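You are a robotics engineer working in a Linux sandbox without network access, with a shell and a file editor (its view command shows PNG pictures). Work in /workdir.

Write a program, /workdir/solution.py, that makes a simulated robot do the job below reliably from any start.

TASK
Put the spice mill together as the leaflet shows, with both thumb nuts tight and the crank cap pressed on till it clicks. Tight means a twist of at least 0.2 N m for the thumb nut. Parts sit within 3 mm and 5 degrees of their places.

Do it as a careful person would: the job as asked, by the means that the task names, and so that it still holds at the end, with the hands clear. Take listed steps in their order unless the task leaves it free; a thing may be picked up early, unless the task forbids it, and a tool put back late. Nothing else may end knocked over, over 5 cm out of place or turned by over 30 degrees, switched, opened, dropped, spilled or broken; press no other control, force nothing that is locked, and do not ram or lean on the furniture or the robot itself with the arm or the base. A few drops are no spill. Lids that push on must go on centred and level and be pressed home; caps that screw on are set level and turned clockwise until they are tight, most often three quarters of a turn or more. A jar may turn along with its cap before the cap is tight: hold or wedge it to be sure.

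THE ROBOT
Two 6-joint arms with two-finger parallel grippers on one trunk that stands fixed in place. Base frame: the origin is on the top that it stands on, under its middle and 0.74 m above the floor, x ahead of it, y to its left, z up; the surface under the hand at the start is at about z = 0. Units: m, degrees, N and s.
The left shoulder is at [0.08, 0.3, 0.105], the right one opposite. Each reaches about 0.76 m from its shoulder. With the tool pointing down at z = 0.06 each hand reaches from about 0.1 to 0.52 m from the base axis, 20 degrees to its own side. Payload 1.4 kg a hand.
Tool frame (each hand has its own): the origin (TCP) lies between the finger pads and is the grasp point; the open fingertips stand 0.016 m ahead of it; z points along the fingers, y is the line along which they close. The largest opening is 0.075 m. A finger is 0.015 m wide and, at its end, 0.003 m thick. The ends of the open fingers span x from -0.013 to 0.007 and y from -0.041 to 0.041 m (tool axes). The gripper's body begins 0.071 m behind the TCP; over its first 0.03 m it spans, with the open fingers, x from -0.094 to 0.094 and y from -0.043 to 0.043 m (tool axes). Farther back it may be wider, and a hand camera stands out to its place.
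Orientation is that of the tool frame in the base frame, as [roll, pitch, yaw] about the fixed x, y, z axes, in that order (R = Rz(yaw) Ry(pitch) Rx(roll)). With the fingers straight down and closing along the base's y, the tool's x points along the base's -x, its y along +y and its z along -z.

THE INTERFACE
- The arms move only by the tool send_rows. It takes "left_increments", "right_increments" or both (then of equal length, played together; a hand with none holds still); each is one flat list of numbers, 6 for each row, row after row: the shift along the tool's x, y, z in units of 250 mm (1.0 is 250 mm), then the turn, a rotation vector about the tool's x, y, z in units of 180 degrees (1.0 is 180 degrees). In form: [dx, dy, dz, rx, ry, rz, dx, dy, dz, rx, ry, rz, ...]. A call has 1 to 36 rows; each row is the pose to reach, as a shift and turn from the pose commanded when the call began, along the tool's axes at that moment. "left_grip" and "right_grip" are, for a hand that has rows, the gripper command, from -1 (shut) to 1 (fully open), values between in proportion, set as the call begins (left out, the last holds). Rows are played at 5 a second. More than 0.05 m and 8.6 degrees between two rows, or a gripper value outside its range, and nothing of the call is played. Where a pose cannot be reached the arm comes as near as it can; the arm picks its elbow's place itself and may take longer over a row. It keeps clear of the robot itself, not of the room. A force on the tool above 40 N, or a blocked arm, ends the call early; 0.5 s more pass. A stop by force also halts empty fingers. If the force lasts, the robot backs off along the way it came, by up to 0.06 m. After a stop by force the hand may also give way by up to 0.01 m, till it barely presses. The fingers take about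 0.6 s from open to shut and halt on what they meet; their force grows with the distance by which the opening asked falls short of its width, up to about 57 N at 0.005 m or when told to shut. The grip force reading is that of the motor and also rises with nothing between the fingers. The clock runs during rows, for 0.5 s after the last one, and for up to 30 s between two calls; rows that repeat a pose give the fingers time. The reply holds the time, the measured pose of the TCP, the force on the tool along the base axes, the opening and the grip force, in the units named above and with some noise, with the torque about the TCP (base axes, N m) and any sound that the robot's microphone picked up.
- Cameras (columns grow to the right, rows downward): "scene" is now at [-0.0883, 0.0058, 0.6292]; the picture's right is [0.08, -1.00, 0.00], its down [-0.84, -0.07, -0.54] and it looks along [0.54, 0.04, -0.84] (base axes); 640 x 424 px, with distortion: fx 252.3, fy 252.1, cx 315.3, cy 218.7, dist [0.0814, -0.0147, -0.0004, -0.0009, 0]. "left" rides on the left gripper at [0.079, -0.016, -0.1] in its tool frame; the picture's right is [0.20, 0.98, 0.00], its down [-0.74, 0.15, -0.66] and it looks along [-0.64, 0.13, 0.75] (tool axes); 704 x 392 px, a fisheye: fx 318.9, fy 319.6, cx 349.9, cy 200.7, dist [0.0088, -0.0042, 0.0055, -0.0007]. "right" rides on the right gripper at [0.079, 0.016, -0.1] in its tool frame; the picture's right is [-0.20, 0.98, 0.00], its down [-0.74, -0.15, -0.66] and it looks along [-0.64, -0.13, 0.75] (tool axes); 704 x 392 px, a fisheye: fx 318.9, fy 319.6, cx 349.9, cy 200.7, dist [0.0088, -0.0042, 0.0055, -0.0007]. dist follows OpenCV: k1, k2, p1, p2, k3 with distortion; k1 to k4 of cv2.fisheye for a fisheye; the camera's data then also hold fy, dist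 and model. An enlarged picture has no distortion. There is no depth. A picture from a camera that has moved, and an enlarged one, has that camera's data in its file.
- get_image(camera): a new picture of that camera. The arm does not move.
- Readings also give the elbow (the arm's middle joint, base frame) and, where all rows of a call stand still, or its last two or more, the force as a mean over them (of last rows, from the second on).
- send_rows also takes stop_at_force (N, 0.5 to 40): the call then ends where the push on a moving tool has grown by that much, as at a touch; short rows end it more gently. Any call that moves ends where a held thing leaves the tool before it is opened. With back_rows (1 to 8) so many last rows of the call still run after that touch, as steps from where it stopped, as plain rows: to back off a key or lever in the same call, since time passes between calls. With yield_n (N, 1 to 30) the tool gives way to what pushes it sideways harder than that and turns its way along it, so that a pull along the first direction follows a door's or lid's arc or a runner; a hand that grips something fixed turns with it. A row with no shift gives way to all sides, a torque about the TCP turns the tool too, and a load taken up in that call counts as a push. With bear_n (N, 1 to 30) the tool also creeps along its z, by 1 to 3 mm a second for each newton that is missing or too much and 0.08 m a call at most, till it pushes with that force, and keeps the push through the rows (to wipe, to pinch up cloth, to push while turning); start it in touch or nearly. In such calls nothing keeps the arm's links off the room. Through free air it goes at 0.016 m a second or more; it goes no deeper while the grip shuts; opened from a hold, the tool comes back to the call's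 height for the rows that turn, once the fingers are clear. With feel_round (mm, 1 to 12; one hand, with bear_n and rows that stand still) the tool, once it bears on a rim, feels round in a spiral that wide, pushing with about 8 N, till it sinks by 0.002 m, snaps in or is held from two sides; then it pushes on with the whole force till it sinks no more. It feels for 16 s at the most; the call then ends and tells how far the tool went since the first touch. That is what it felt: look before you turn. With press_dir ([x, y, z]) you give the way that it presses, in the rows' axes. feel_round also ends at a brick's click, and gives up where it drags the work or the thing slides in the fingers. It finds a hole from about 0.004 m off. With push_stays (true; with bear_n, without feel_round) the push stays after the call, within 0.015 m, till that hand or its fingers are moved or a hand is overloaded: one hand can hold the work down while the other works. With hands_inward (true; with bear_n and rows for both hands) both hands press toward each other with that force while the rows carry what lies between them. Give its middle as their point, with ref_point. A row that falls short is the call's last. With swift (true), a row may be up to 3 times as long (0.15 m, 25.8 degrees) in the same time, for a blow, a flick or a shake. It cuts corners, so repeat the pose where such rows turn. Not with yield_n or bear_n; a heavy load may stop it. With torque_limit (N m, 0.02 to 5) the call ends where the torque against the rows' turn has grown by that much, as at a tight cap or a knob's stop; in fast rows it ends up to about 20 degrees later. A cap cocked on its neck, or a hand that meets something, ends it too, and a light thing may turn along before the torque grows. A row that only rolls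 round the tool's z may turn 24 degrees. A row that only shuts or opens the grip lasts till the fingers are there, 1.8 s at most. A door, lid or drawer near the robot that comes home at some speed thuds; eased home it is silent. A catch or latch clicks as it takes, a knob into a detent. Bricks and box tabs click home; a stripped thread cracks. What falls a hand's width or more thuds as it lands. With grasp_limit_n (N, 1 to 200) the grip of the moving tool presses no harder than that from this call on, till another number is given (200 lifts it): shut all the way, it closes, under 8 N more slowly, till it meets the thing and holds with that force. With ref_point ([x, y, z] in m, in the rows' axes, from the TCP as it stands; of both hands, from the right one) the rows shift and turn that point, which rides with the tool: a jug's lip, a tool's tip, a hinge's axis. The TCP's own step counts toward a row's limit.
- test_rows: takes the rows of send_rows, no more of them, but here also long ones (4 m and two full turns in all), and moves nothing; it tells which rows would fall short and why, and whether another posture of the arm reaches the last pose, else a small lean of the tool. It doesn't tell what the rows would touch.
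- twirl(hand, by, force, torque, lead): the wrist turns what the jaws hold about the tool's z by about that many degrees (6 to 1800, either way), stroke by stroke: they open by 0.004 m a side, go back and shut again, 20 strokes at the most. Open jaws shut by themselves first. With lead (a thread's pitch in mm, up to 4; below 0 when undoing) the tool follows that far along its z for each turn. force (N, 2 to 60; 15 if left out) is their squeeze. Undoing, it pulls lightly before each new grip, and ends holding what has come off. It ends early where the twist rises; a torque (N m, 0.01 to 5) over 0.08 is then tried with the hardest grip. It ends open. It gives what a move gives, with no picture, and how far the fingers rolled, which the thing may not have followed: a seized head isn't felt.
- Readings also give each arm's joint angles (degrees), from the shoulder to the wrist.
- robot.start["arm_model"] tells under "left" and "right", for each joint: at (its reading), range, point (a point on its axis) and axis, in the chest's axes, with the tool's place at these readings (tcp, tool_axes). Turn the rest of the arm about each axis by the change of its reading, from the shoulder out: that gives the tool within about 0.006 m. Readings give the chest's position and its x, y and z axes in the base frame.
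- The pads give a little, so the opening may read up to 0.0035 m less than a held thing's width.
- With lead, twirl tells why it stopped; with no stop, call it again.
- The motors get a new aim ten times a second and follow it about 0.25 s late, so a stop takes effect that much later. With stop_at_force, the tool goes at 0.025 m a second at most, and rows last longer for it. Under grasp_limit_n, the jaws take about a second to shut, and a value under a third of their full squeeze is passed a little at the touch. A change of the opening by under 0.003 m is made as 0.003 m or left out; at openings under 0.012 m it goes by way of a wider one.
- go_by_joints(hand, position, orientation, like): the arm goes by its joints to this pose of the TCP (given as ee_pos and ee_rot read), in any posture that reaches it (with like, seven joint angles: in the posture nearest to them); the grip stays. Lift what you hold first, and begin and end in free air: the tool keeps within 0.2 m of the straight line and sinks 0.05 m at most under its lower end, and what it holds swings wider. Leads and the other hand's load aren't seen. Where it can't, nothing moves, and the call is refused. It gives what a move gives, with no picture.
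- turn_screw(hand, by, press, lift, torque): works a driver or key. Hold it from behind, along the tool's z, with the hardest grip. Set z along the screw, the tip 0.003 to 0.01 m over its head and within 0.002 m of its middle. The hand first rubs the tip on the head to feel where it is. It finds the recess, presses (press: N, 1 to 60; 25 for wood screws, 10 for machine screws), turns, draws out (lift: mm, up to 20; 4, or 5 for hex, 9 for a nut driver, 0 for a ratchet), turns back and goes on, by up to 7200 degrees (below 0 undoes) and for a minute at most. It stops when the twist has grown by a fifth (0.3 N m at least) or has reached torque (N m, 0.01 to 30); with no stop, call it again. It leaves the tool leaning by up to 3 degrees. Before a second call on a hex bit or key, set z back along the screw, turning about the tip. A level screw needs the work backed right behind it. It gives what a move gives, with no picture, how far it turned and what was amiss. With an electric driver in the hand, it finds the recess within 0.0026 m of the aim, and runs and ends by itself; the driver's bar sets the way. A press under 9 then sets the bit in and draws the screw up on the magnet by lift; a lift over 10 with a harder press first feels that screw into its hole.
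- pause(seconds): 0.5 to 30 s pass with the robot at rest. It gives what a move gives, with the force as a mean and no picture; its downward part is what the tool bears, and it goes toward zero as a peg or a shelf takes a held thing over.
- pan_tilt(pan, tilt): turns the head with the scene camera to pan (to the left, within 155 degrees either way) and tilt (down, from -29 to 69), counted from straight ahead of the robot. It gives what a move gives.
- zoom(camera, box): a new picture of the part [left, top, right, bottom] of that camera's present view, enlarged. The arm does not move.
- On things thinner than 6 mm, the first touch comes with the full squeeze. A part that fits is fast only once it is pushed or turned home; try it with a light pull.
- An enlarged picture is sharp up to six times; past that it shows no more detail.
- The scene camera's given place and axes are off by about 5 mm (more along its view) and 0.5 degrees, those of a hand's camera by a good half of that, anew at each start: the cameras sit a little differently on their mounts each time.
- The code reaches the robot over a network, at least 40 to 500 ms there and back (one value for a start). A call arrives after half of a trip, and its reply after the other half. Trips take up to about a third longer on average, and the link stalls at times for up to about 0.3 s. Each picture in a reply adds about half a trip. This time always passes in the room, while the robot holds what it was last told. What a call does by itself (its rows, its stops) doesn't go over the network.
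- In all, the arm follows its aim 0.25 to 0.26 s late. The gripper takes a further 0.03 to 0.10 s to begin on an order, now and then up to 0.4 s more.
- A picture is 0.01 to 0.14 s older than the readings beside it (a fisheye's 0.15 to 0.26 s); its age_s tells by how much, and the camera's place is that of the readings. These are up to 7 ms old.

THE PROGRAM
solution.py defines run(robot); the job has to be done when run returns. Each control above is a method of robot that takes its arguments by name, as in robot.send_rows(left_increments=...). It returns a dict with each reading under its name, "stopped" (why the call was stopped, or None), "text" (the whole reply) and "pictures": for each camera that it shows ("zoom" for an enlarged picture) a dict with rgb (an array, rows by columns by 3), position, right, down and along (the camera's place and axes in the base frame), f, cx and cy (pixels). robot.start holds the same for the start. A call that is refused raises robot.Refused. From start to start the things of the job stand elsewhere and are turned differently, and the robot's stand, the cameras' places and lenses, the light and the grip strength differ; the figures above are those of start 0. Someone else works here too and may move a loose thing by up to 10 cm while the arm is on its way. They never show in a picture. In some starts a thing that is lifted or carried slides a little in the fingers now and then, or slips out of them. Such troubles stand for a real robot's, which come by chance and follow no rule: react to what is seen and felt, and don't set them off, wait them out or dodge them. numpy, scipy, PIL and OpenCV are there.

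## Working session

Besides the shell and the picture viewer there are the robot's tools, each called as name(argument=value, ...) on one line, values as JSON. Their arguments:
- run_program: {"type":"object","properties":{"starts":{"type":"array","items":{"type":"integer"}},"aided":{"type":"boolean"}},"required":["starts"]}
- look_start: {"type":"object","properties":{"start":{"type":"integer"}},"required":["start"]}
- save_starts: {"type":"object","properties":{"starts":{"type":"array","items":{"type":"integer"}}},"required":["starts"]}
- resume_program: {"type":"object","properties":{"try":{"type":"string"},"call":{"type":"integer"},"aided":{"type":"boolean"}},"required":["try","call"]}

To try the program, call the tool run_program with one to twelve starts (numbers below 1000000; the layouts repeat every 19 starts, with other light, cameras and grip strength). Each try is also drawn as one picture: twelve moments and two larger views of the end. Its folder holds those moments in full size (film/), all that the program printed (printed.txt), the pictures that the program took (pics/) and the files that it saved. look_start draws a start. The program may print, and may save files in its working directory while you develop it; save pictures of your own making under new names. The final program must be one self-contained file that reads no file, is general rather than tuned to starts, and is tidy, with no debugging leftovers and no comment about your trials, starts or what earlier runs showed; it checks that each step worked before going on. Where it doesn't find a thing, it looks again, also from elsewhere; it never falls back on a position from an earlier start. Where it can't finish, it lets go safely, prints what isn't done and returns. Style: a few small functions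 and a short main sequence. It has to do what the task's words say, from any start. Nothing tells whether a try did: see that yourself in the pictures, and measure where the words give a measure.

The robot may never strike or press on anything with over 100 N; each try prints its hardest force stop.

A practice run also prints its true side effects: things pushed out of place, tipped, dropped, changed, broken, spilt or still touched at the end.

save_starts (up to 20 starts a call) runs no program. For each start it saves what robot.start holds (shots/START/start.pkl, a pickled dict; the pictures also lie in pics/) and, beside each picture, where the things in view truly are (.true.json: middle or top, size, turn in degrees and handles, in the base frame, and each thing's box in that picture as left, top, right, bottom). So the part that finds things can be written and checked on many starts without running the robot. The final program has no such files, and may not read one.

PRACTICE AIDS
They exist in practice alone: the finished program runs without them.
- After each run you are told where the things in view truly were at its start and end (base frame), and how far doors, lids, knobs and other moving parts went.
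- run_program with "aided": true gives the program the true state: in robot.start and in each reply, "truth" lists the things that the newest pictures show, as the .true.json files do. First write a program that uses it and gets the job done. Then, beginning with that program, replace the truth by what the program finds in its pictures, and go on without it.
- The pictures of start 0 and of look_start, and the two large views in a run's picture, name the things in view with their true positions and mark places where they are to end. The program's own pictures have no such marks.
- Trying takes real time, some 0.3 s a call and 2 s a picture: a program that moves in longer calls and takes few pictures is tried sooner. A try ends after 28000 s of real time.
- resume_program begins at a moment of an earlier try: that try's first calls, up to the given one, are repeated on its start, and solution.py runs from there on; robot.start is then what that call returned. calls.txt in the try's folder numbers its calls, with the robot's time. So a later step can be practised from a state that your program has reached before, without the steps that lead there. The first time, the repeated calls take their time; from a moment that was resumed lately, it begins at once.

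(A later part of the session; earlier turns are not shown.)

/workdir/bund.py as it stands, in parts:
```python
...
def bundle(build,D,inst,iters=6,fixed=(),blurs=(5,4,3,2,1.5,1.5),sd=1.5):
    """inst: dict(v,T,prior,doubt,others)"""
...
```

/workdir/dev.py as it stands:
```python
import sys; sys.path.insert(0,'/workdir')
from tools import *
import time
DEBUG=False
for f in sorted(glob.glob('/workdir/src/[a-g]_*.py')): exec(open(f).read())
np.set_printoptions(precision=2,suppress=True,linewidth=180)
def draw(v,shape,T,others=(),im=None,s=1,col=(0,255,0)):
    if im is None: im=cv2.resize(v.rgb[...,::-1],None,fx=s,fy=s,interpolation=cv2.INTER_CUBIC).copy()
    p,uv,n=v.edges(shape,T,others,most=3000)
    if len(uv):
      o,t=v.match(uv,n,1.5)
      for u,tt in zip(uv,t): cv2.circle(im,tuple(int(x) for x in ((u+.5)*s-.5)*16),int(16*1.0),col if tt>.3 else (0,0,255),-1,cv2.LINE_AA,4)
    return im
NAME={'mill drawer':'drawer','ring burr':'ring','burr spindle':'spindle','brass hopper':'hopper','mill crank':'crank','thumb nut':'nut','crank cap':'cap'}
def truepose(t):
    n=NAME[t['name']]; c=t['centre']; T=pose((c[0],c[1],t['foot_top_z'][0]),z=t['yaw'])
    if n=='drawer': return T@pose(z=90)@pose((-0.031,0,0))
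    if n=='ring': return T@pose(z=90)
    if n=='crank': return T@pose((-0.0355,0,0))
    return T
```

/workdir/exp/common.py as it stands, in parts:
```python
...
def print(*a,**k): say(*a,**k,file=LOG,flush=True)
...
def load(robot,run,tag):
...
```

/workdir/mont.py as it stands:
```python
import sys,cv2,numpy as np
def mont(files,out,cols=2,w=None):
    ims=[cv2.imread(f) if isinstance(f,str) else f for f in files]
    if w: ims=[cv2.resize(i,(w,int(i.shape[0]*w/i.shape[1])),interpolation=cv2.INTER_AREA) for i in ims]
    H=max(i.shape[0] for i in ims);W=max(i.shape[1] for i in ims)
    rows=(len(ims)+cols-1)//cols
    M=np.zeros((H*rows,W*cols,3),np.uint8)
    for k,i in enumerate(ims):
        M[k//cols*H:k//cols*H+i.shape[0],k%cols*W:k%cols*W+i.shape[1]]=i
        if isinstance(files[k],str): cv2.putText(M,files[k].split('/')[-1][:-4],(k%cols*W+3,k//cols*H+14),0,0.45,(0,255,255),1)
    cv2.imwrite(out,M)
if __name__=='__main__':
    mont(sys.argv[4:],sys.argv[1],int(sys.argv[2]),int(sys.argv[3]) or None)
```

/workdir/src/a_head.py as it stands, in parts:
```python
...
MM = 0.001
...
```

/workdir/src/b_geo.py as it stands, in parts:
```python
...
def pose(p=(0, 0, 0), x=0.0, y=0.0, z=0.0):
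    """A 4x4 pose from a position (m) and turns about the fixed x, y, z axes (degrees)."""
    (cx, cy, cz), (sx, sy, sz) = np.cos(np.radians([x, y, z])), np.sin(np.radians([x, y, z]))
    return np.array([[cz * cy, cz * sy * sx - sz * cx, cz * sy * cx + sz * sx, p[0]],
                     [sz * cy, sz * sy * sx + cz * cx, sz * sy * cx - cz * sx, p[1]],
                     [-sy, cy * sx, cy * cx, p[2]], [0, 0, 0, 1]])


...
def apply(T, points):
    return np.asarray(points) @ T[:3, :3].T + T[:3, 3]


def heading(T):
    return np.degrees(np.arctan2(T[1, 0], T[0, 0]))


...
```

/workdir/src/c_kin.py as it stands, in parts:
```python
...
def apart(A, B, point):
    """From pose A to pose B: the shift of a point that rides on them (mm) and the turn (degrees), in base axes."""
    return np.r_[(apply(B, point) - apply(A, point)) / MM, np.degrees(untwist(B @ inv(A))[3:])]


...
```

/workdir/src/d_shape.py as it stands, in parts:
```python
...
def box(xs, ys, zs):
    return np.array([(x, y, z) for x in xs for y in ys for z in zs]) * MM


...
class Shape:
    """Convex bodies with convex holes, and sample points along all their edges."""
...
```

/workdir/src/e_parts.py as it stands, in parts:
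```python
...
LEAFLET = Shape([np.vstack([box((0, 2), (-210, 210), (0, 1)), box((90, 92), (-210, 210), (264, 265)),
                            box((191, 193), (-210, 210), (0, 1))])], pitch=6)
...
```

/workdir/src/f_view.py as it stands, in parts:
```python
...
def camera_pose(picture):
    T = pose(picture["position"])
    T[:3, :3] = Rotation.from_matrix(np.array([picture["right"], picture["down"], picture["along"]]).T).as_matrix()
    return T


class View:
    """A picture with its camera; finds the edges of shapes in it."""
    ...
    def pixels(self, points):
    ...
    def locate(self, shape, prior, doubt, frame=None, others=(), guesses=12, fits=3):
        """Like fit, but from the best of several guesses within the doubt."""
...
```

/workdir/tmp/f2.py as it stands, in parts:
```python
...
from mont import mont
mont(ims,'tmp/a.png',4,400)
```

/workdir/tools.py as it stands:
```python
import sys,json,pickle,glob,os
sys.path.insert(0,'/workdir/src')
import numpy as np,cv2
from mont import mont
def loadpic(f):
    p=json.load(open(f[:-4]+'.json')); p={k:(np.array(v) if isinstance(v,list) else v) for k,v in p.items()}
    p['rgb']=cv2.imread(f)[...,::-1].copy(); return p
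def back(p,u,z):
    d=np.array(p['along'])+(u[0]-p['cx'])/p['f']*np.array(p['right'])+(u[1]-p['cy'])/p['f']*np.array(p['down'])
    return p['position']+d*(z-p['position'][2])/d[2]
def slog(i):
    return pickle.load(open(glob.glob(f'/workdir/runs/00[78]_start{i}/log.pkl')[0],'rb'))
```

```bash
cd /workdir && grep -v "^right_\|^chest\|^head" runs/033_start3/log.txt
```

```text
[0.28 0.18 0.1 ] [array([  9.15, -27.85,  75.  ,  61.33,  94.76,   0.64]), array([ 11.1,  -8.9, 122.3,  60.5,  49.8, -78.3]), array([ 11.1,  -8.9, 122.3,  60.5,  49.8, -78.3])]
[ 11.59 -10.33 123.85  58.93  49.67 -76.14] [ 11.84  -7.98 123.1   59.25  47.86 -80.35]
time: 1565.5
left_ee_pos: [0.2734, 0.1801, 0.0928]
left_ee_rot: [-175.6, 39.6, 91.9]
left_wrist_force: [0.8, 0.9, 1.2]
left_wrist_torque: [0.09, 0.11, 0.04]
left_grip_width: 0.038
left_grasp_force: 0.0
left_joint angles: [12.1, -10.4, 0.0, 123.8, 60.7, 50.6, -75.5]
left_elbow: [0.0328, 0.3058, 0.3651]
left joints allow a turn about the tool's z of: [40.0, -210.0]
route margin -1.9514277577400208
[0.15 0.12 0.18] [array([ 11.59, -55.33, 123.85,  58.93,  49.67, -76.14]), array([ 84. , -75.8, 119.6,  74.2, 130.7,  81.3]), array([ 84. , -30.8, 119.6,  74.2, 130.7,  81.3])]
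route margin -1.9514277577400208
   NOTE 659 send_rows left hand out of reach, approached as far as the arm can: row 20 (row 20: joint 4 at its end (1 is at the shoulder); short by 0.005 m and 5.0 degrees) ['left hand out of reach, approached as far as the arm can', "left joints allow a turn about the tool's z of"]
[111.66 -52.59 125.81  80.81 143.31  51.98] [ 84.4  -29.88 119.58  73.93 130.16  80.33]
time: 1573.0
left_ee_pos: [0.1346, 0.178, 0.2013]
left_ee_rot: [167.1, 57.1, 126.3]
left_wrist_force: [-0.4, -1.1, 1.1]
left_wrist_torque: [-0.3, 0.14, -0.04]
left_grip_width: 0.038
left_grasp_force: 0.1
left_joint angles: [112.2, -52.5, 0.0, 125.8, 82.6, 144.6, 53.0]
left_elbow: [0.132, 0.4761, 0.2661]
left joints allow a turn about the tool's z of: [0.0, -60.0]
[111.61 -52.5  125.84  80.85 144.28  52.12] [ 84.4  -29.88 119.58  73.93 130.16  80.33]
time: 1574.5
left_ee_pos: [0.1376, 0.1784, 0.2028]
left_ee_rot: [166.2, 57.8, 126.4]
left_wrist_force: [0.5, -0.6, 0.1]
left_mean force: [0.56, -1.13, 0.93]
left_wrist_torque: [-0.31, 0.03, 0.01]
left_grip_width: 0.038
left_grasp_force: 0.1
left_joint angles: [111.8, -52.5, 0.0, 125.8, 82.6, 145.5, 53.0]
left_elbow: [0.13, 0.4759, 0.266]
left joints allow a turn about the tool's z of: [0.0, -60.0]
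```

```bash
cd /workdir && for r in 024 025 026 027 028 029; do d=runs/${r}_start3; echo $r $(ls $d/pics/*.png | wc -l) pics $(wc -l < $d/calls.txt) calls; ls -l --time-style=full-iso $d | awk '{print $7,$9}' | sort | sed -n '2p;3p;$p' | tr '\n' ' '; echo; done; ls -l --time-style=full-iso runs/029_start3/*.jpg | awk '{print $7,$9}' | head -20; cat exp/survey.py
```

```text
024 62 pics 199 calls
00:00:00.000000000 calls.txt 00:00:00.000000000 film.png 01:18:44.001727941 film 
025 40 pics 273 calls
00:00:00.000000000 calls.txt 00:00:00.000000000 film.png 01:23:14.333739343 film 
026 42 pics 371 calls
00:00:00.000000000 calls.txt 00:00:00.000000000 film.png 01:28:00.617751418 film 
027 25 pics 438 calls
00:00:00.000000000 calls.txt 00:00:00.000000000 film.png 01:50:48.681809121 film 
028 16 pics 559 calls
00:00:00.000000000 calls.txt 00:00:00.000000000 film.png 02:01:32.049836257 film 
029 45 pics 698 calls
00:00:00.000000000 calls.txt 00:00:00.000000000 film.png 02:14:58.193870259 film 
02:10:22.767316274 runs/029_start3/d001_spot.jpg
02:10:24.855386258 runs/029_start3/d002_spot.jpg
02:10:29.171076965 runs/029_start3/d003_hold.jpg
02:10:33.433859092 runs/029_start3/d004_hold.jpg
02:10:35.696488892 runs/029_start3/d005_sight.jpg
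02:10:42.352658023 runs/029_start3/d006_hold.jpg
02:10:44.412955147 runs/029_start3/d007_sight.jpg
02:10:47.801334890 runs/029_start3/d008_hold.jpg
02:10:49.813050339 runs/029_start3/d009_sight.jpg
02:10:53.326188742 runs/029_start3/d010_hold.jpg
02:10:55.330466875 runs/029_start3/d011_sight.jpg
02:11:04.302840723 runs/029_start3/d012_sight.jpg
02:11:06.866166016 runs/029_start3/d013_spot.jpg
02:11:31.206889816 runs/029_start3/d014_spot.jpg
02:11:55.585862557 runs/029_start3/d015_spot.jpg
02:12:21.149165148 runs/029_start3/d016_spot.jpg
02:12:53.559025559 runs/029_start3/d017_spot.jpg
02:13:29.580835274 runs/029_start3/d018_spot.jpg
02:13:39.632003583 runs/029_start3/d019_sight.jpg
02:13:40.930403692 runs/029_start3/d020_crank0.jpg
def run(robot):
    arms=[Arm(robot,n) for n in ('left','right')]
    log=[]
    for a in arms:
        a.cmd=a.T
        a.joints([a.q[0],0,88,75,90,0]); a.jump(forward(a.side,[-20,0,88,75,90,0]))
        a.joints([-70,-10,88,75,90,0]);a.joints([-135,10,75,75,90,0])
    r=robot.pan_tilt(pan=0,tilt=58)
    r=robot.get_image(camera='scene'); pic=r['pictures']['scene']; log.append(r)
    for t in r['truth']:
        if t['name'] in ('wooden key','spindle block'): continue
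        u=project(pic,t['centre']); w=130 if t['name']=='leaflet' else 50
        try: log.append(robot.zoom(camera='scene',box=[max(0,int(u[0]-w)),max(0,int(u[1]-w*.66)),int(u[0]+w),int(u[1]+w*.66)]))
        except robot.Refused as e: print(e)
    im=pic['rgb'].astype(float); im=im/np.median(im[250:300,250:400].reshape(-1,3),0)
    m=((im[...,0]>1.25*im[...,1])&(im[...,0]<.8)&(im[...,0]<2.2*im[...,2])).astype(np.float32); m[300:]=0;m[:,:170]=0;m[:150]=0
    m=cv2.GaussianBlur(m,(0,0),15); v,u=np.unravel_index(m.argmax(),m.shape); w=85
    log.append(robot.zoom(camera='scene',box=[int(u-w),int(v-w*.66),int(u+w),int(v+w*.66)]))
    for y in (0.36,0,-0.36):
        for x in (0.48,0.18):
            u=project(pic,[x,y,0]); w=110 if x<.3 else 95
            log.append(robot.zoom(camera='scene',box=[max(0,int(u[0]-w)),max(0,int(u[1]-w*.66)),int(u[0]+w),int(u[1]+w*.66)]))
    pickle.dump(log,open('log.pkl','wb'))
```

```bash
cd /workdir && cat > tmp/g1.py <<'EOF'
import sys; sys.path.insert(0,'/workdir')
from dev import *
f=sorted(glob.glob('runs/024_start3/pics/*scene.png')); print(f)
p=loadpic(f[1] if len(f)>2 else f[0]); v=View(p,camera_pose(p)); im=cv2.resize(p['rgb'][...,::-1],None,fx=2.2,fy=2.2).copy()
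col={'mill drawer':(0,128,255),'ring burr':(255,0,0),'burr spindle':(255,255,0),'brass hopper':(0,255,255),'mill crank':(0,0,0),'thumb nut':(0,255,0),'crank cap':(0,0,255)}
for i in range(19):
    for t in slog(i)[0]['truth']:
        if t['name'] in col:
            u=(v.pixels(np.array(t['centre']))*2.2).astype(int); cv2.circle(im,tuple(map(int,u)),4,col[t['name']],-1); cv2.putText(im,str(i),tuple(map(int,u+4)),0,.35,col[t['name']],1)
    L=[t for t in slog(i)[0]['truth'] if t['name']=='leaflet']; print(i,[(t['centre'][:2],t['yaw']) for t in L],len(slog(i)[0]['truth']),end='; ')
cv2.imwrite('tmp/a.png',im)
EOF
rm -f tmp/a.png; python3 tmp/g1.py
```

```text
['runs/024_start3/pics/000_scene.png', 'runs/024_start3/pics/012_scene.png', 'runs/024_start3/pics/234_scene.png']
0 [] 8; 1 [] 8; 2 [] 9; 3 [] 8; 4 [] 8; 5 [] 8; 6 [] 8; 7 [] 8; 8 [] 8; 9 [] 8; 10 [] 8; 11 [] 8; 12 [] 8; 13 [] 8; 14 [] 8; 15 [] 8; 16 [] 8; 17 [] 8; 18 [] 8; 
```

View /workdir/tmp/a.png

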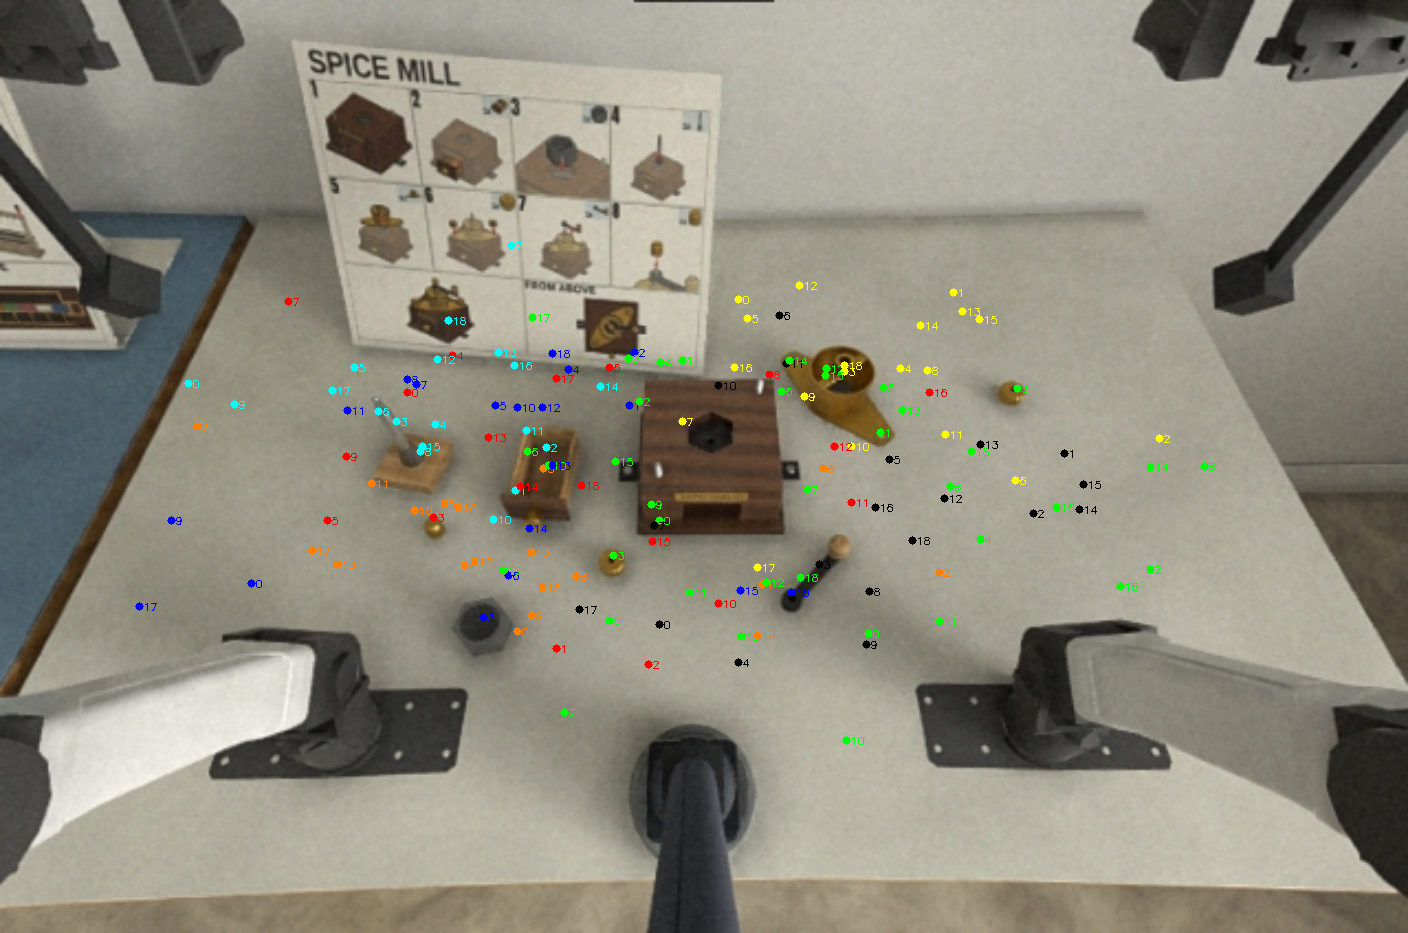

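```bash
cd /workdir && cat > tmp/g2.py <<'EOF'
import sys; sys.path.insert(0,'/workdir')
from dev import *
ims=[]
for i in range(19):
    p=slog(i)[0]['pictures']['scene']; ims.append(p['rgb'][10:350,50:590,::-1].copy()); cv2.putText(ims[-1],str(i),(5,20),0,.7,(0,0,255),2)
mont(ims,'tmp/a.png',4,400)
print([ (r['pictures']['zoom']['rgb'].shape,round(r['pictures']['zoom']['f'])) for r in slog(3)[1:]])
EOF
rm -f tmp/a.png; python3 tmp/g2.py
```

```text
[((422, 640, 3), 2027), ((422, 640, 3), 2035), ((422, 640, 3), 2042), ((422, 640, 3), 2035), ((422, 640, 3), 2030), ((422, 640, 3), 2032), ((422, 640, 3), 2040), ((422, 640, 3), 2035), ((422, 640, 3), 1186), ((422, 640, 3), 1074), ((422, 640, 3), 926), ((422, 640, 3), 1072), ((422, 640, 3), 930), ((422, 640, 3), 1073), ((422, 640, 3), 932)]
```

View /workdir/tmp/a.png

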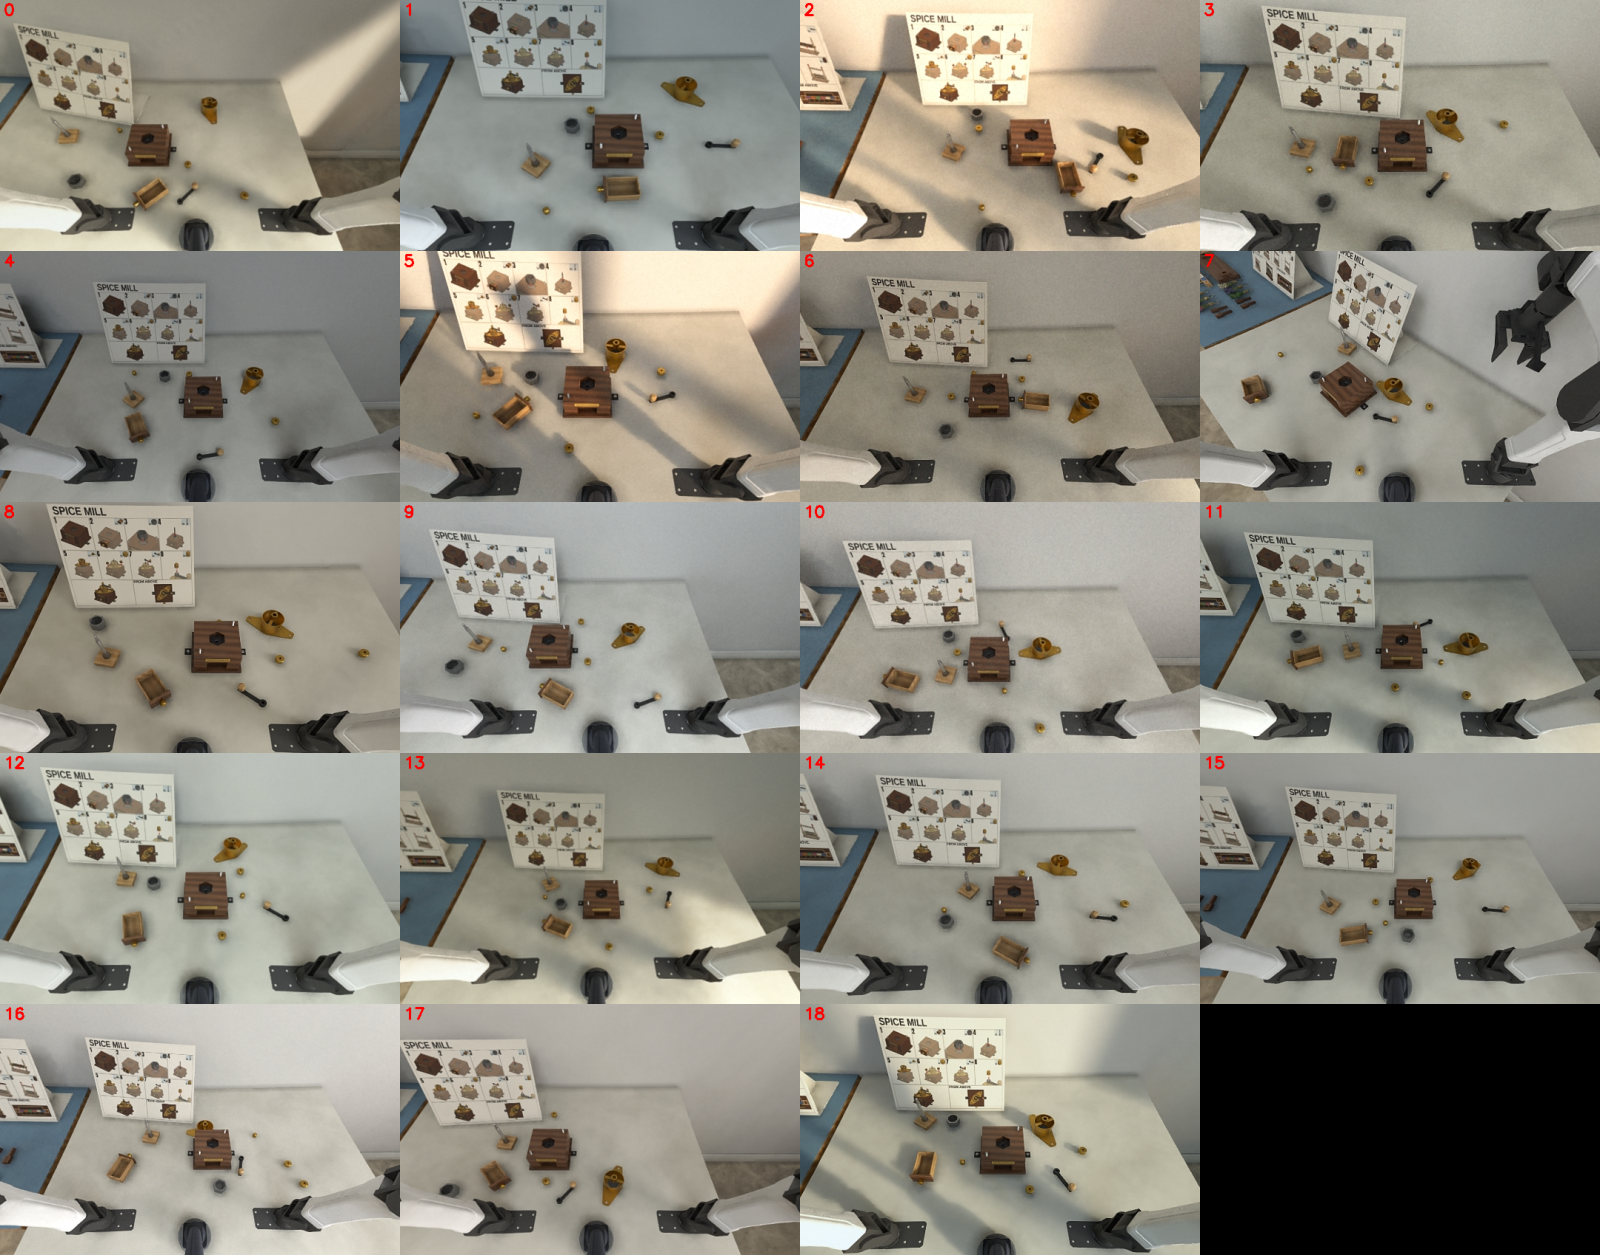

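```bash
cd /workdir && cat > tmp/g3.py <<'EOF'
import sys; sys.path.insert(0,'/workdir')
from dev import *
for i in range(19):
    d=pickle.load(open(f'shots/{i}/start.pkl','rb')); L={}
    for f in glob.glob(f'shots/{i}/pics/*.true.json'):
        t=json.load(open(f)); t=t['things'] if isinstance(t,dict) else t
        for x in t: L[x['name']]=x
    for r in slog(i):
        for x in r.get('truth',[]): L[x['name']]=x
    l=L.get('leaflet'); print(i,np.array(d['right_ee_pos']),np.array(d['left_ee_pos']),d['right_joint angles'][:4],l and (l['centre'][:2],l['yaw']),[k for k in L if k not in NAME and k not in('leaflet','spindle block')])
p=slog(7)[0]['pictures']['scene']; q=slog(3)[0]['pictures']['scene']
def grid(p,M):
    v=View(p,camera_pose(p)); im=cv2.resize(p['rgb'][...,::-1],None,fx=1.25,fy=1.25).copy()
    for x in (-.3,.35,.4,.45):
        for y in np.arange(-.6,.7,.02): cv2.circle(im,tuple(int(a*1.25) for a in v.pixels(apply(M,(x,y,0)))),1,(0,0,255),-1)
    return im
mont([grid(p,pose((.36,.19,0),z=-45)),grid(q,pose((.3255,-.02,0))),grid(slog(10)[0]['pictures']['scene'],pose((.275,.03,0))),grid(slog(0)[0]['pictures']['scene'],pose((.3255,.18,0)))],'tmp/a.png',2)
EOF
rm -f tmp/a.png; python3 tmp/g3.py
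```

```text
0 [ 0.4  -0.29  0.12] [0.4  0.29 0.12] [0.6, 25.0, 0.0, 74.0] ([0.581, 0.453], -103.0) []
1 [ 0.4  -0.29  0.12] [0.4  0.29 0.12] [0.6, 25.6, 0.0, 73.8] ([0.623, 0.175], -90.0) ['wooden key']
2 [ 0.4  -0.29  0.12] [0.4  0.29 0.12] [0.5, 25.6, 0.0, 73.7] ([0.629, 0.08], -90.0) ['wooden key']
3 [ 0.4  -0.29  0.12] [0.4  0.29 0.12] [0.5, 25.6, 0.0, 73.7] ([0.578, 0.182], -97.0) []
4 [ 0.4  -0.29  0.12] [0.4  0.29 0.11] [0.6, 25.5, 0.0, 73.9] ([0.629, 0.18], -90.0) []
5 [ 0.4  -0.29  0.12] [0.4  0.29 0.11] [0.5, 25.6, 0.0, 73.8] ([0.617, 0.261], -91.0) []
6 [ 0.4  -0.29  0.12] [0.4  0.29 0.12] [0.6, 25.4, 0.0, 73.9] ([0.603, 0.244], -94.0) []
7 [ 0.39 -0.22  0.12] [0.4  0.29 0.12] [12.2, 25.0, 0.0, 74.3] ([0.715, 0.115], -135.0) []
8 [ 0.4  -0.29  0.13] [0.4  0.29 0.11] [0.5, 25.0, 0.0, 73.3] ([0.611, 0.21], -88.0) ['wooden key']
9 [ 0.4  -0.29  0.12] [0.4  0.29 0.12] [0.6, 25.5, 0.0, 73.8] ([0.573, 0.367], -94.0) []
10 [ 0.4  -0.29  0.12] [0.4  0.29 0.12] [0.7, 25.6, 0.0, 74.0] ([0.549, 0.296], -86.0) []
11 [ 0.4  -0.29  0.12] [0.4  0.29 0.11] [0.6, 25.5, 0.0, 73.8] ([0.548, 0.289], -94.0) []
12 [ 0.4  -0.29  0.12] [0.4  0.29 0.12] [0.6, 25.5, 0.0, 73.8] ([0.586, 0.295], -93.0) []
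13 [ 0.4  -0.29  0.12] [0.4  0.29 0.12] [0.7, 25.6, 0.0, 73.8] ([0.617, 0.177], -92.0) []
14 [ 0.4  -0.29  0.12] [0.4  0.29 0.12] [0.5, 25.6, 0.0, 73.7] ([0.605, 0.186], -91.0) ['wooden key']
15 [ 0.4  -0.29  0.11] [0.4  0.29 0.12] [0.7, 24.8, 0.0, 77.4] ([0.602, 0.211], -94.0) ['wooden key']
16 [ 0.4  -0.29  0.12] [0.4  0.29 0.12] [0.6, 25.5, 0.0, 74.0] ([0.607, 0.207], -96.0) ['wooden key']
17 [ 0.4  -0.29  0.12] [0.4  0.29 0.11] [0.6, 25.7, 0.0, 73.8] ([0.58, 0.464], -84.0) []
18 [ 0.4  -0.29  0.12] [0.4  0.29 0.12] [0.6, 25.5, 0.0, 74.0] ([0.629, 0.18], -90.0) []
```

View /workdir/tmp/a.png

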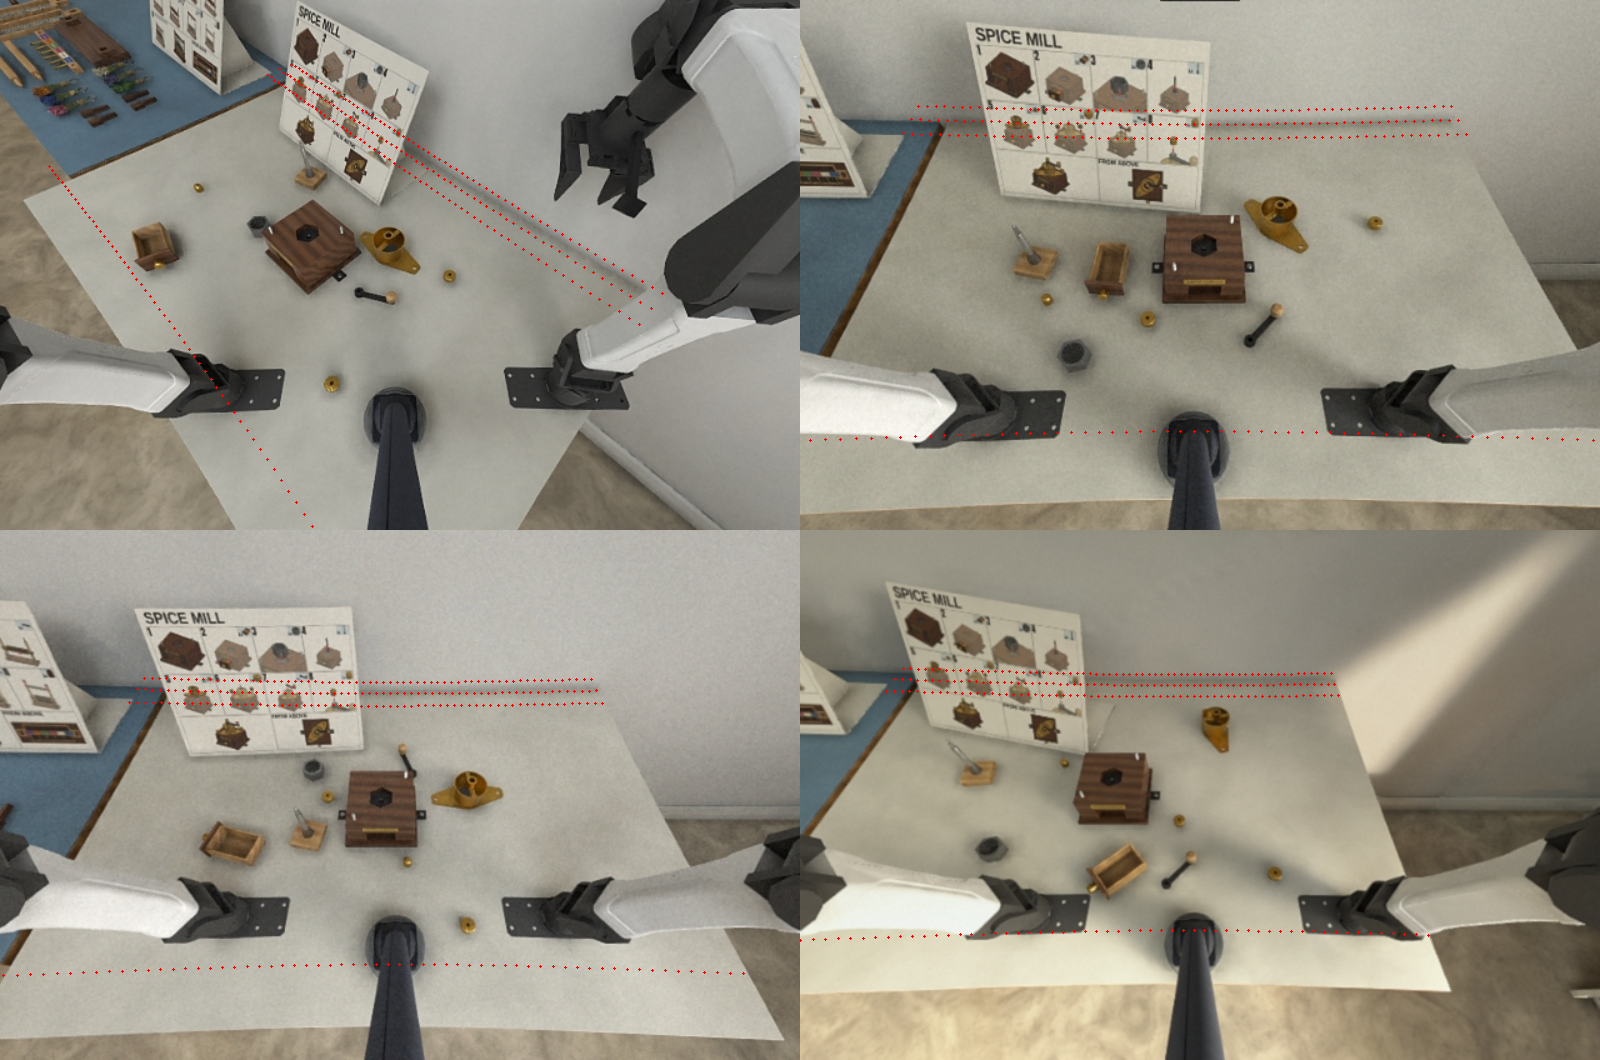

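```bash
cd /workdir && cat > tmp/g4.py <<'EOF'
import sys; sys.path.insert(0,'/workdir')
from dev import *
ims=[]
for i,c,yaw in ((4,(.629,.18),-90),(8,(.611,.21),-88)):
    p=slog(i)[0]['pictures']['scene']; v=View(p,camera_pose(p))
    T=pose((*c,0),z=yaw+90)@pose((-.096,0,0)); T,q=v.locate(LEAFLET,T,(12,12,0,0,0,2)); print(q,T[:2,3],heading(T))
    s,y=np.mgrid[300:-20:-.5,230:-230:-.5]; P=np.stack([s*91/280,y,s*265/280],-1)*MM
    ims.append(cv2.remap(p['rgb'][...,::-1].copy(),v.pixels(apply(T,P)).astype(np.float32),None,cv2.INTER_CUBIC))
    for k in range(0,300,20): cv2.putText(ims[-1],str(k),(0,int((300-k)*2)+4),0,.4,(0,0,255))
    for k in range(-220,230,20): cv2.putText(ims[-1],str(k),(int((230-k)*2)-10,630),0,.35,(0,0,255))
mont(ims,'tmp/a.png',2)
EOF
rm -f tmp/a.png; python3 tmp/g4.py
```

```text
0.7008230486866396 [0.58 0.17] 0.40818917394831744
0.6918993313564488 [0.51 0.22] 1.2508728036324213
```

View /workdir/tmp/a.png

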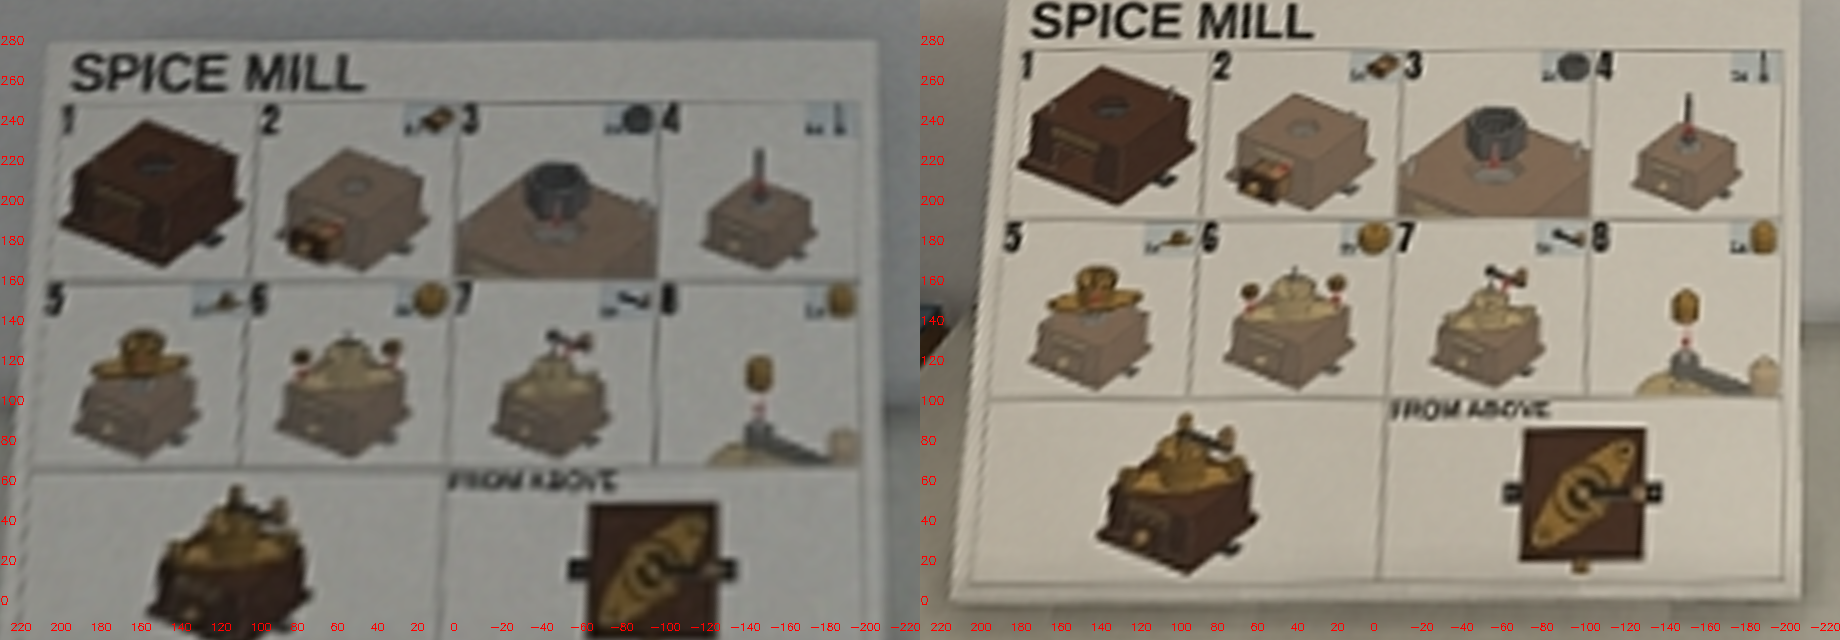

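```bash
cd /workdir && cat > tmp/g5.py <<'EOF'
import sys; sys.path.insert(0,'/workdir')
from bund import *
def leaf(L=297,a=26.8,w=210,m=200,r0=10,r1=95,r2=178,r3=260):
    F=pose(y=a)
    panels=[apply(F,box((-.01,0),ys,zs)) for ys,zs in (((-m,m),(r0,r3)),((-m,0),(r0,r1)),((-m/2,m/2),(r1,r3)),((0,m),(r1,r2)),((-m,0),(r2,r3)))]
    return Shape([apply(F,box((0,.5),(-w,w),(0,L)))],panels,pitch=5)
D=dict(L=297,a=26.8,w=210,m=200,r0=10,r1=95,r2=178,r3=260)
inst=[]
for i,c,yaw in ((4,(.629,.18),-90),(3,(.578,.182),-97),(12,(.586,.295),-93),(9,(.573,.367),-94),(14,(.605,.186),-91),(0,(.581,.453),-103)):
    p=slog(i)[0]['pictures']['scene']; v=View(p,camera_pose(p))
    T0=pose((*c,0),z=yaw+90)@pose((-.096,0,0)); T,q=v.locate(leaf(**D),T0,(10,10,0,0,0,2)); print(q,apart(T0,T,(0,0,0))); inst.append(dict(v=v,T=T,prior=T0,doubt=(10,10,3,.3,.3,2)))
sh=bundle(leaf,D,inst,iters=8,sd=5,blurs=(3,3,2,2,1.5))
for I in inst: print(I['q'],apart(I['prior'],I['T'],(0,0,0)))
mont([draw(I['v'],sh,I['T'],s=2)[:420,150:750] for I in inst],'tmp/a.png',3,500)
EOF
rm -f tmp/a.png; python3 tmp/g5.py | tail -14
```

```text
q 0.588 {'L': 297.54, 'a': 26.66, 'w': 210.39, 'm': 201.5, 'r0': 8.6, 'r1': 95.92, 'r2': 179.5, 'r3': 261.5} last 1.5
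q 0.596 {'L': 298.02, 'a': 26.58, 'w': 210.57, 'm': 203.0, 'r0': 7.68, 'r1': 96.51, 'r2': 181.0, 'r3': 263.0} last 1.5
q 0.616 {'L': 298.38, 'a': 26.43, 'w': 210.51, 'm': 203.91, 'r0': 8.15, 'r1': 97.23, 'r2': 181.57, 'r3': 264.5} last 1.5
q 0.623 {'L': 299.04, 'a': 26.26, 'w': 209.86, 'm': 205.41, 'r0': 8.57, 'r1': 97.87, 'r2': 182.1, 'r3': 266.0} last 1.5
q 0.66 {'L': 299.34, 'a': 26.27, 'w': 208.79, 'm': 206.91, 'r0': 9.11, 'r1': 97.84, 'r2': 182.09, 'r3': 266.42} last 1.5
q 0.685 {'L': 300.17, 'a': 25.96, 'w': 207.93, 'm': 207.7, 'r0': 10.34, 'r1': 98.34, 'r2': 182.89, 'r3': 267.38} last 1.24
q 0.682 {'L': 300.76, 'a': 25.63, 'w': 208.03, 'm': 207.84, 'r0': 11.07, 'r1': 98.58, 'r2': 183.59, 'r3': 268.12} last 0.74
q 0.688 {'L': 301.35, 'a': 25.41, 'w': 208.1, 'm': 207.91, 'r0': 11.8, 'r1': 98.7, 'r2': 184.39, 'r3': 268.83} last 0.8
0.7285450164134896 [ 0.94 -6.31 -0.82 -0.01  0.04  0.23]
0.7238953648452527 [-6.61  1.63 -3.88 -0.04  0.04  0.33]
0.7358984259861071 [  8.88 -11.79   4.44   0.03   0.05  -0.19]
0.6364615610320429 [15.28 -9.16  4.14  0.1   0.03 -0.54]
0.7197547032231107 [ 6.65 11.18  3.33 -0.03  0.03 -1.49]
0.5826534592641616 [16.97 -5.28  3.11  0.    0.1  -1.63]
```

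View /workdir/tmp/a.png

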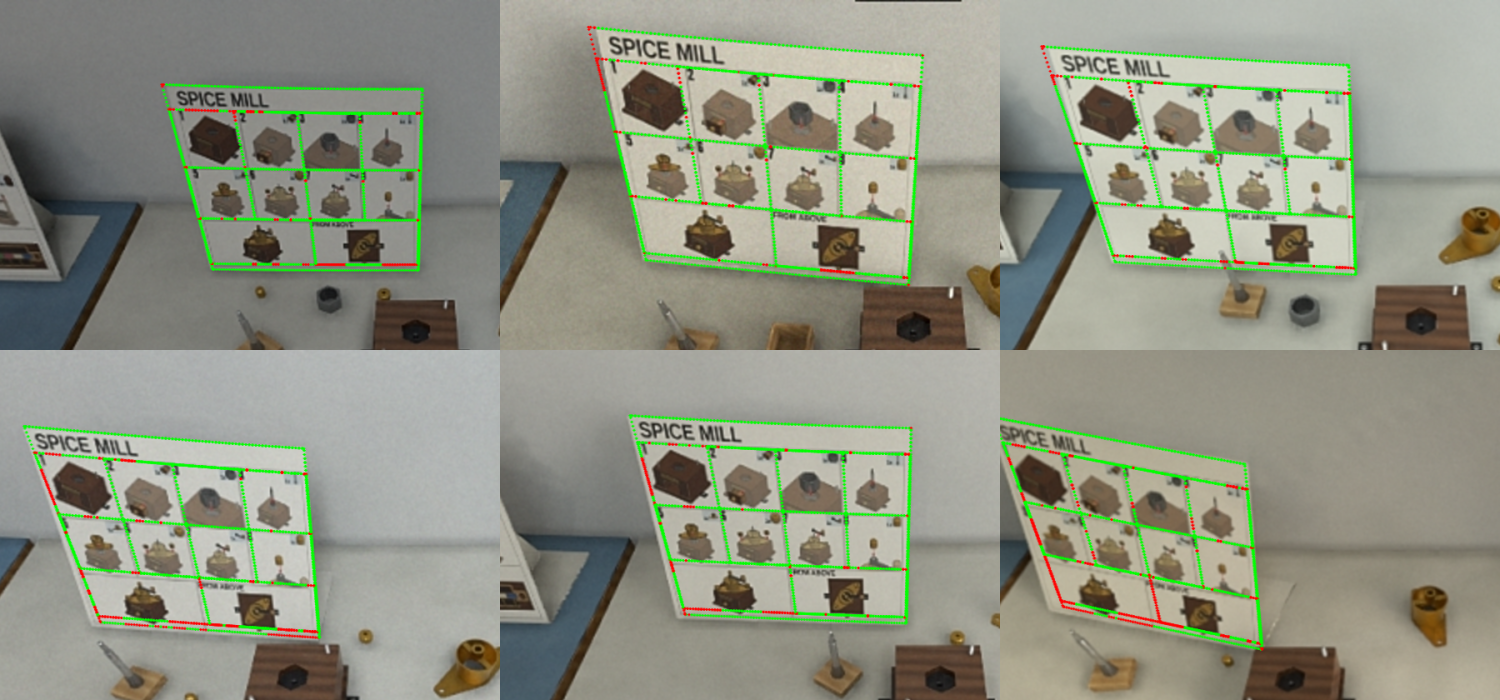

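```bash
cd /workdir && sed -i 's/^D=dict.*/D=dict(L=304,a=30,w=210,m=200,r0=10,r1=99,r2=184,r3=269)/; s/sd=5,/sd=3,fixed=("w","m"),/' tmp/g5.py; rm -f tmp/a.png; python3 tmp/g5.py | tail -8; sed -i 's/^D=dict.*/D=dict(L=318,a=34,w=210,m=200,r0=10,r1=102,r2=192,r3=281)/' tmp/g5.py;  python3 tmp/g5.py | tail -8
```

```text
q 0.677 {'L': 304.94, 'a': 28.61, 'w': 210, 'm': 200, 'r0': 10.57, 'r1': 101.86, 'r2': 187.62, 'r3': 275.94} last 0.59
q 0.678 {'L': 305.09, 'a': 28.61, 'w': 210, 'm': 200, 'r0': 10.62, 'r1': 101.68, 'r2': 187.71, 'r3': 276.35} last 0.4
0.7033975300975042 [-5.4  -1.4  -1.2  -0.13  0.04 -1.55]
0.6904897701558455 [-21.61   4.49  -1.05   0.02   0.06   0.84]
0.7238437494562506 [12.   -8.32 -1.02  0.02  0.01  0.08]
0.6490068517713913 [ 5.18 -6.44  4.83  0.19 -0.08  0.31]
0.7015124518383613 [ 1.76 12.72  1.75  0.11 -0.02 -0.66]
0.6016724421728376 [ 8.08 -0.54  3.54  0.06  0.02 -0.41]
q 0.722 {'L': 313.75, 'a': 31.88, 'w': 210, 'm': 200, 'r0': 14.18, 'r1': 106.12, 'r2': 196.39, 'r3': 284.97} last 0.11
q 0.723 {'L': 313.78, 'a': 31.99, 'w': 210, 'm': 200, 'r0': 14.22, 'r1': 106.06, 'r2': 196.42, 'r3': 285.01} last 0.11
0.7517319729478256 [-13.91  -4.05  -5.74   0.02   0.05   0.34]
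0.6711636606744491 [-19.57   6.41  -9.76   0.04   0.02   0.46]
0.787865142682651 [-5.13 -7.48 -1.1  -0.01  0.02  0.03]
0.7128114811583466 [-11.5   -6.53   4.17   0.01  -0.05  -0.02]
0.7521479656490568 [-16.93  12.1    1.65   0.05  -0.03  -0.29]
0.665101765558515 [-8.21  0.14  2.12 -0.01 -0.02 -0.  ]
```

```bash
cd /workdir && cat > tmp/g6.py <<'EOF'
import sys; sys.path.insert(0,'/workdir')
from dev import *
p=loadpic('runs/024_start3/pics/012_scene.png'); v=View(p,camera_pose(p))
U=(np.array([(293,41),(721,75),(705,374),(346,360),(309,79),(712,110),(696,364),(352,344),(512,93),(527,357),(518,194),(523,279)])+.5)/2.2-.5
def pts(x):
    X,Y,yaw,a,L,w,m,r0,r1,r2,r3=x
    P=np.array([(0,w,L),(0,-w,L),(0,-w,0),(0,w,0),(0,m,r3),(0,-m,r3),(0,-m,r0),(0,m,r0),(0,0,r3),(0,0,r0),(0,0,r2),(0,0,r1)])*MM
    return v.pixels(apply(pose((X,Y,0),z=yaw)@pose(y=a),P))
r=least_squares(lambda x:(pts(x)-U).ravel(),[.48,.19,-7,30,300,210,200,10,100,190,270]); print(r.x,r.fun)
EOF
python3 tmp/g6.py; grep -h -A12 leaflet shots/4/pics/*scene.true.json | tr -d ' \n' | head -c 600
```

```text
[  0.46   0.2   -4.52  35.56 305.03 210.82 201.75  14.32  99.71 185.91 275.63] [ 0.3   1.6   0.35 -1.64  0.24  2.14  0.34 -2.15  0.06  0.75 -0.53 -1.76  1.08  0.97  0.31 -0.2  -0.64  1.01 -0.42 -0.74 -0.55  0.03 -0.53  0.03]
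{"time_s":0.0,"things":[{"name":"milldrawer","centre":[0.196,0.217,0.02],"size":[0.065,0.114,0.039],"yaw":-65.0,"tilt":0,"foot_top_z":[0.0,0.039],"box":[262,172,289,213]},{"name":"ringburr","centre":[0.447,0.143,0.013],"size":[0.044,0.051,0.026],"yaw":158.0,"tilt":0,"foot_top_z":[0.0,0.026],"box":[316,122,331,140]},{"name":"burrspindle","centre":[0.33,0.256,0.063],"size":[0.025,0.025,0.11],"yaw":-126.0,"tilt":0,"foot_top_z":[0.008,0.118],"box":[269,126,281,156]},{"name":"brasshopper","centre":[0.431,-0.231,0.032],"size":[0.168,0.07,0.063],"yaw":-36.0,"tilt":0,"foot_top_z":[0.0,0.063],"box":[42
```

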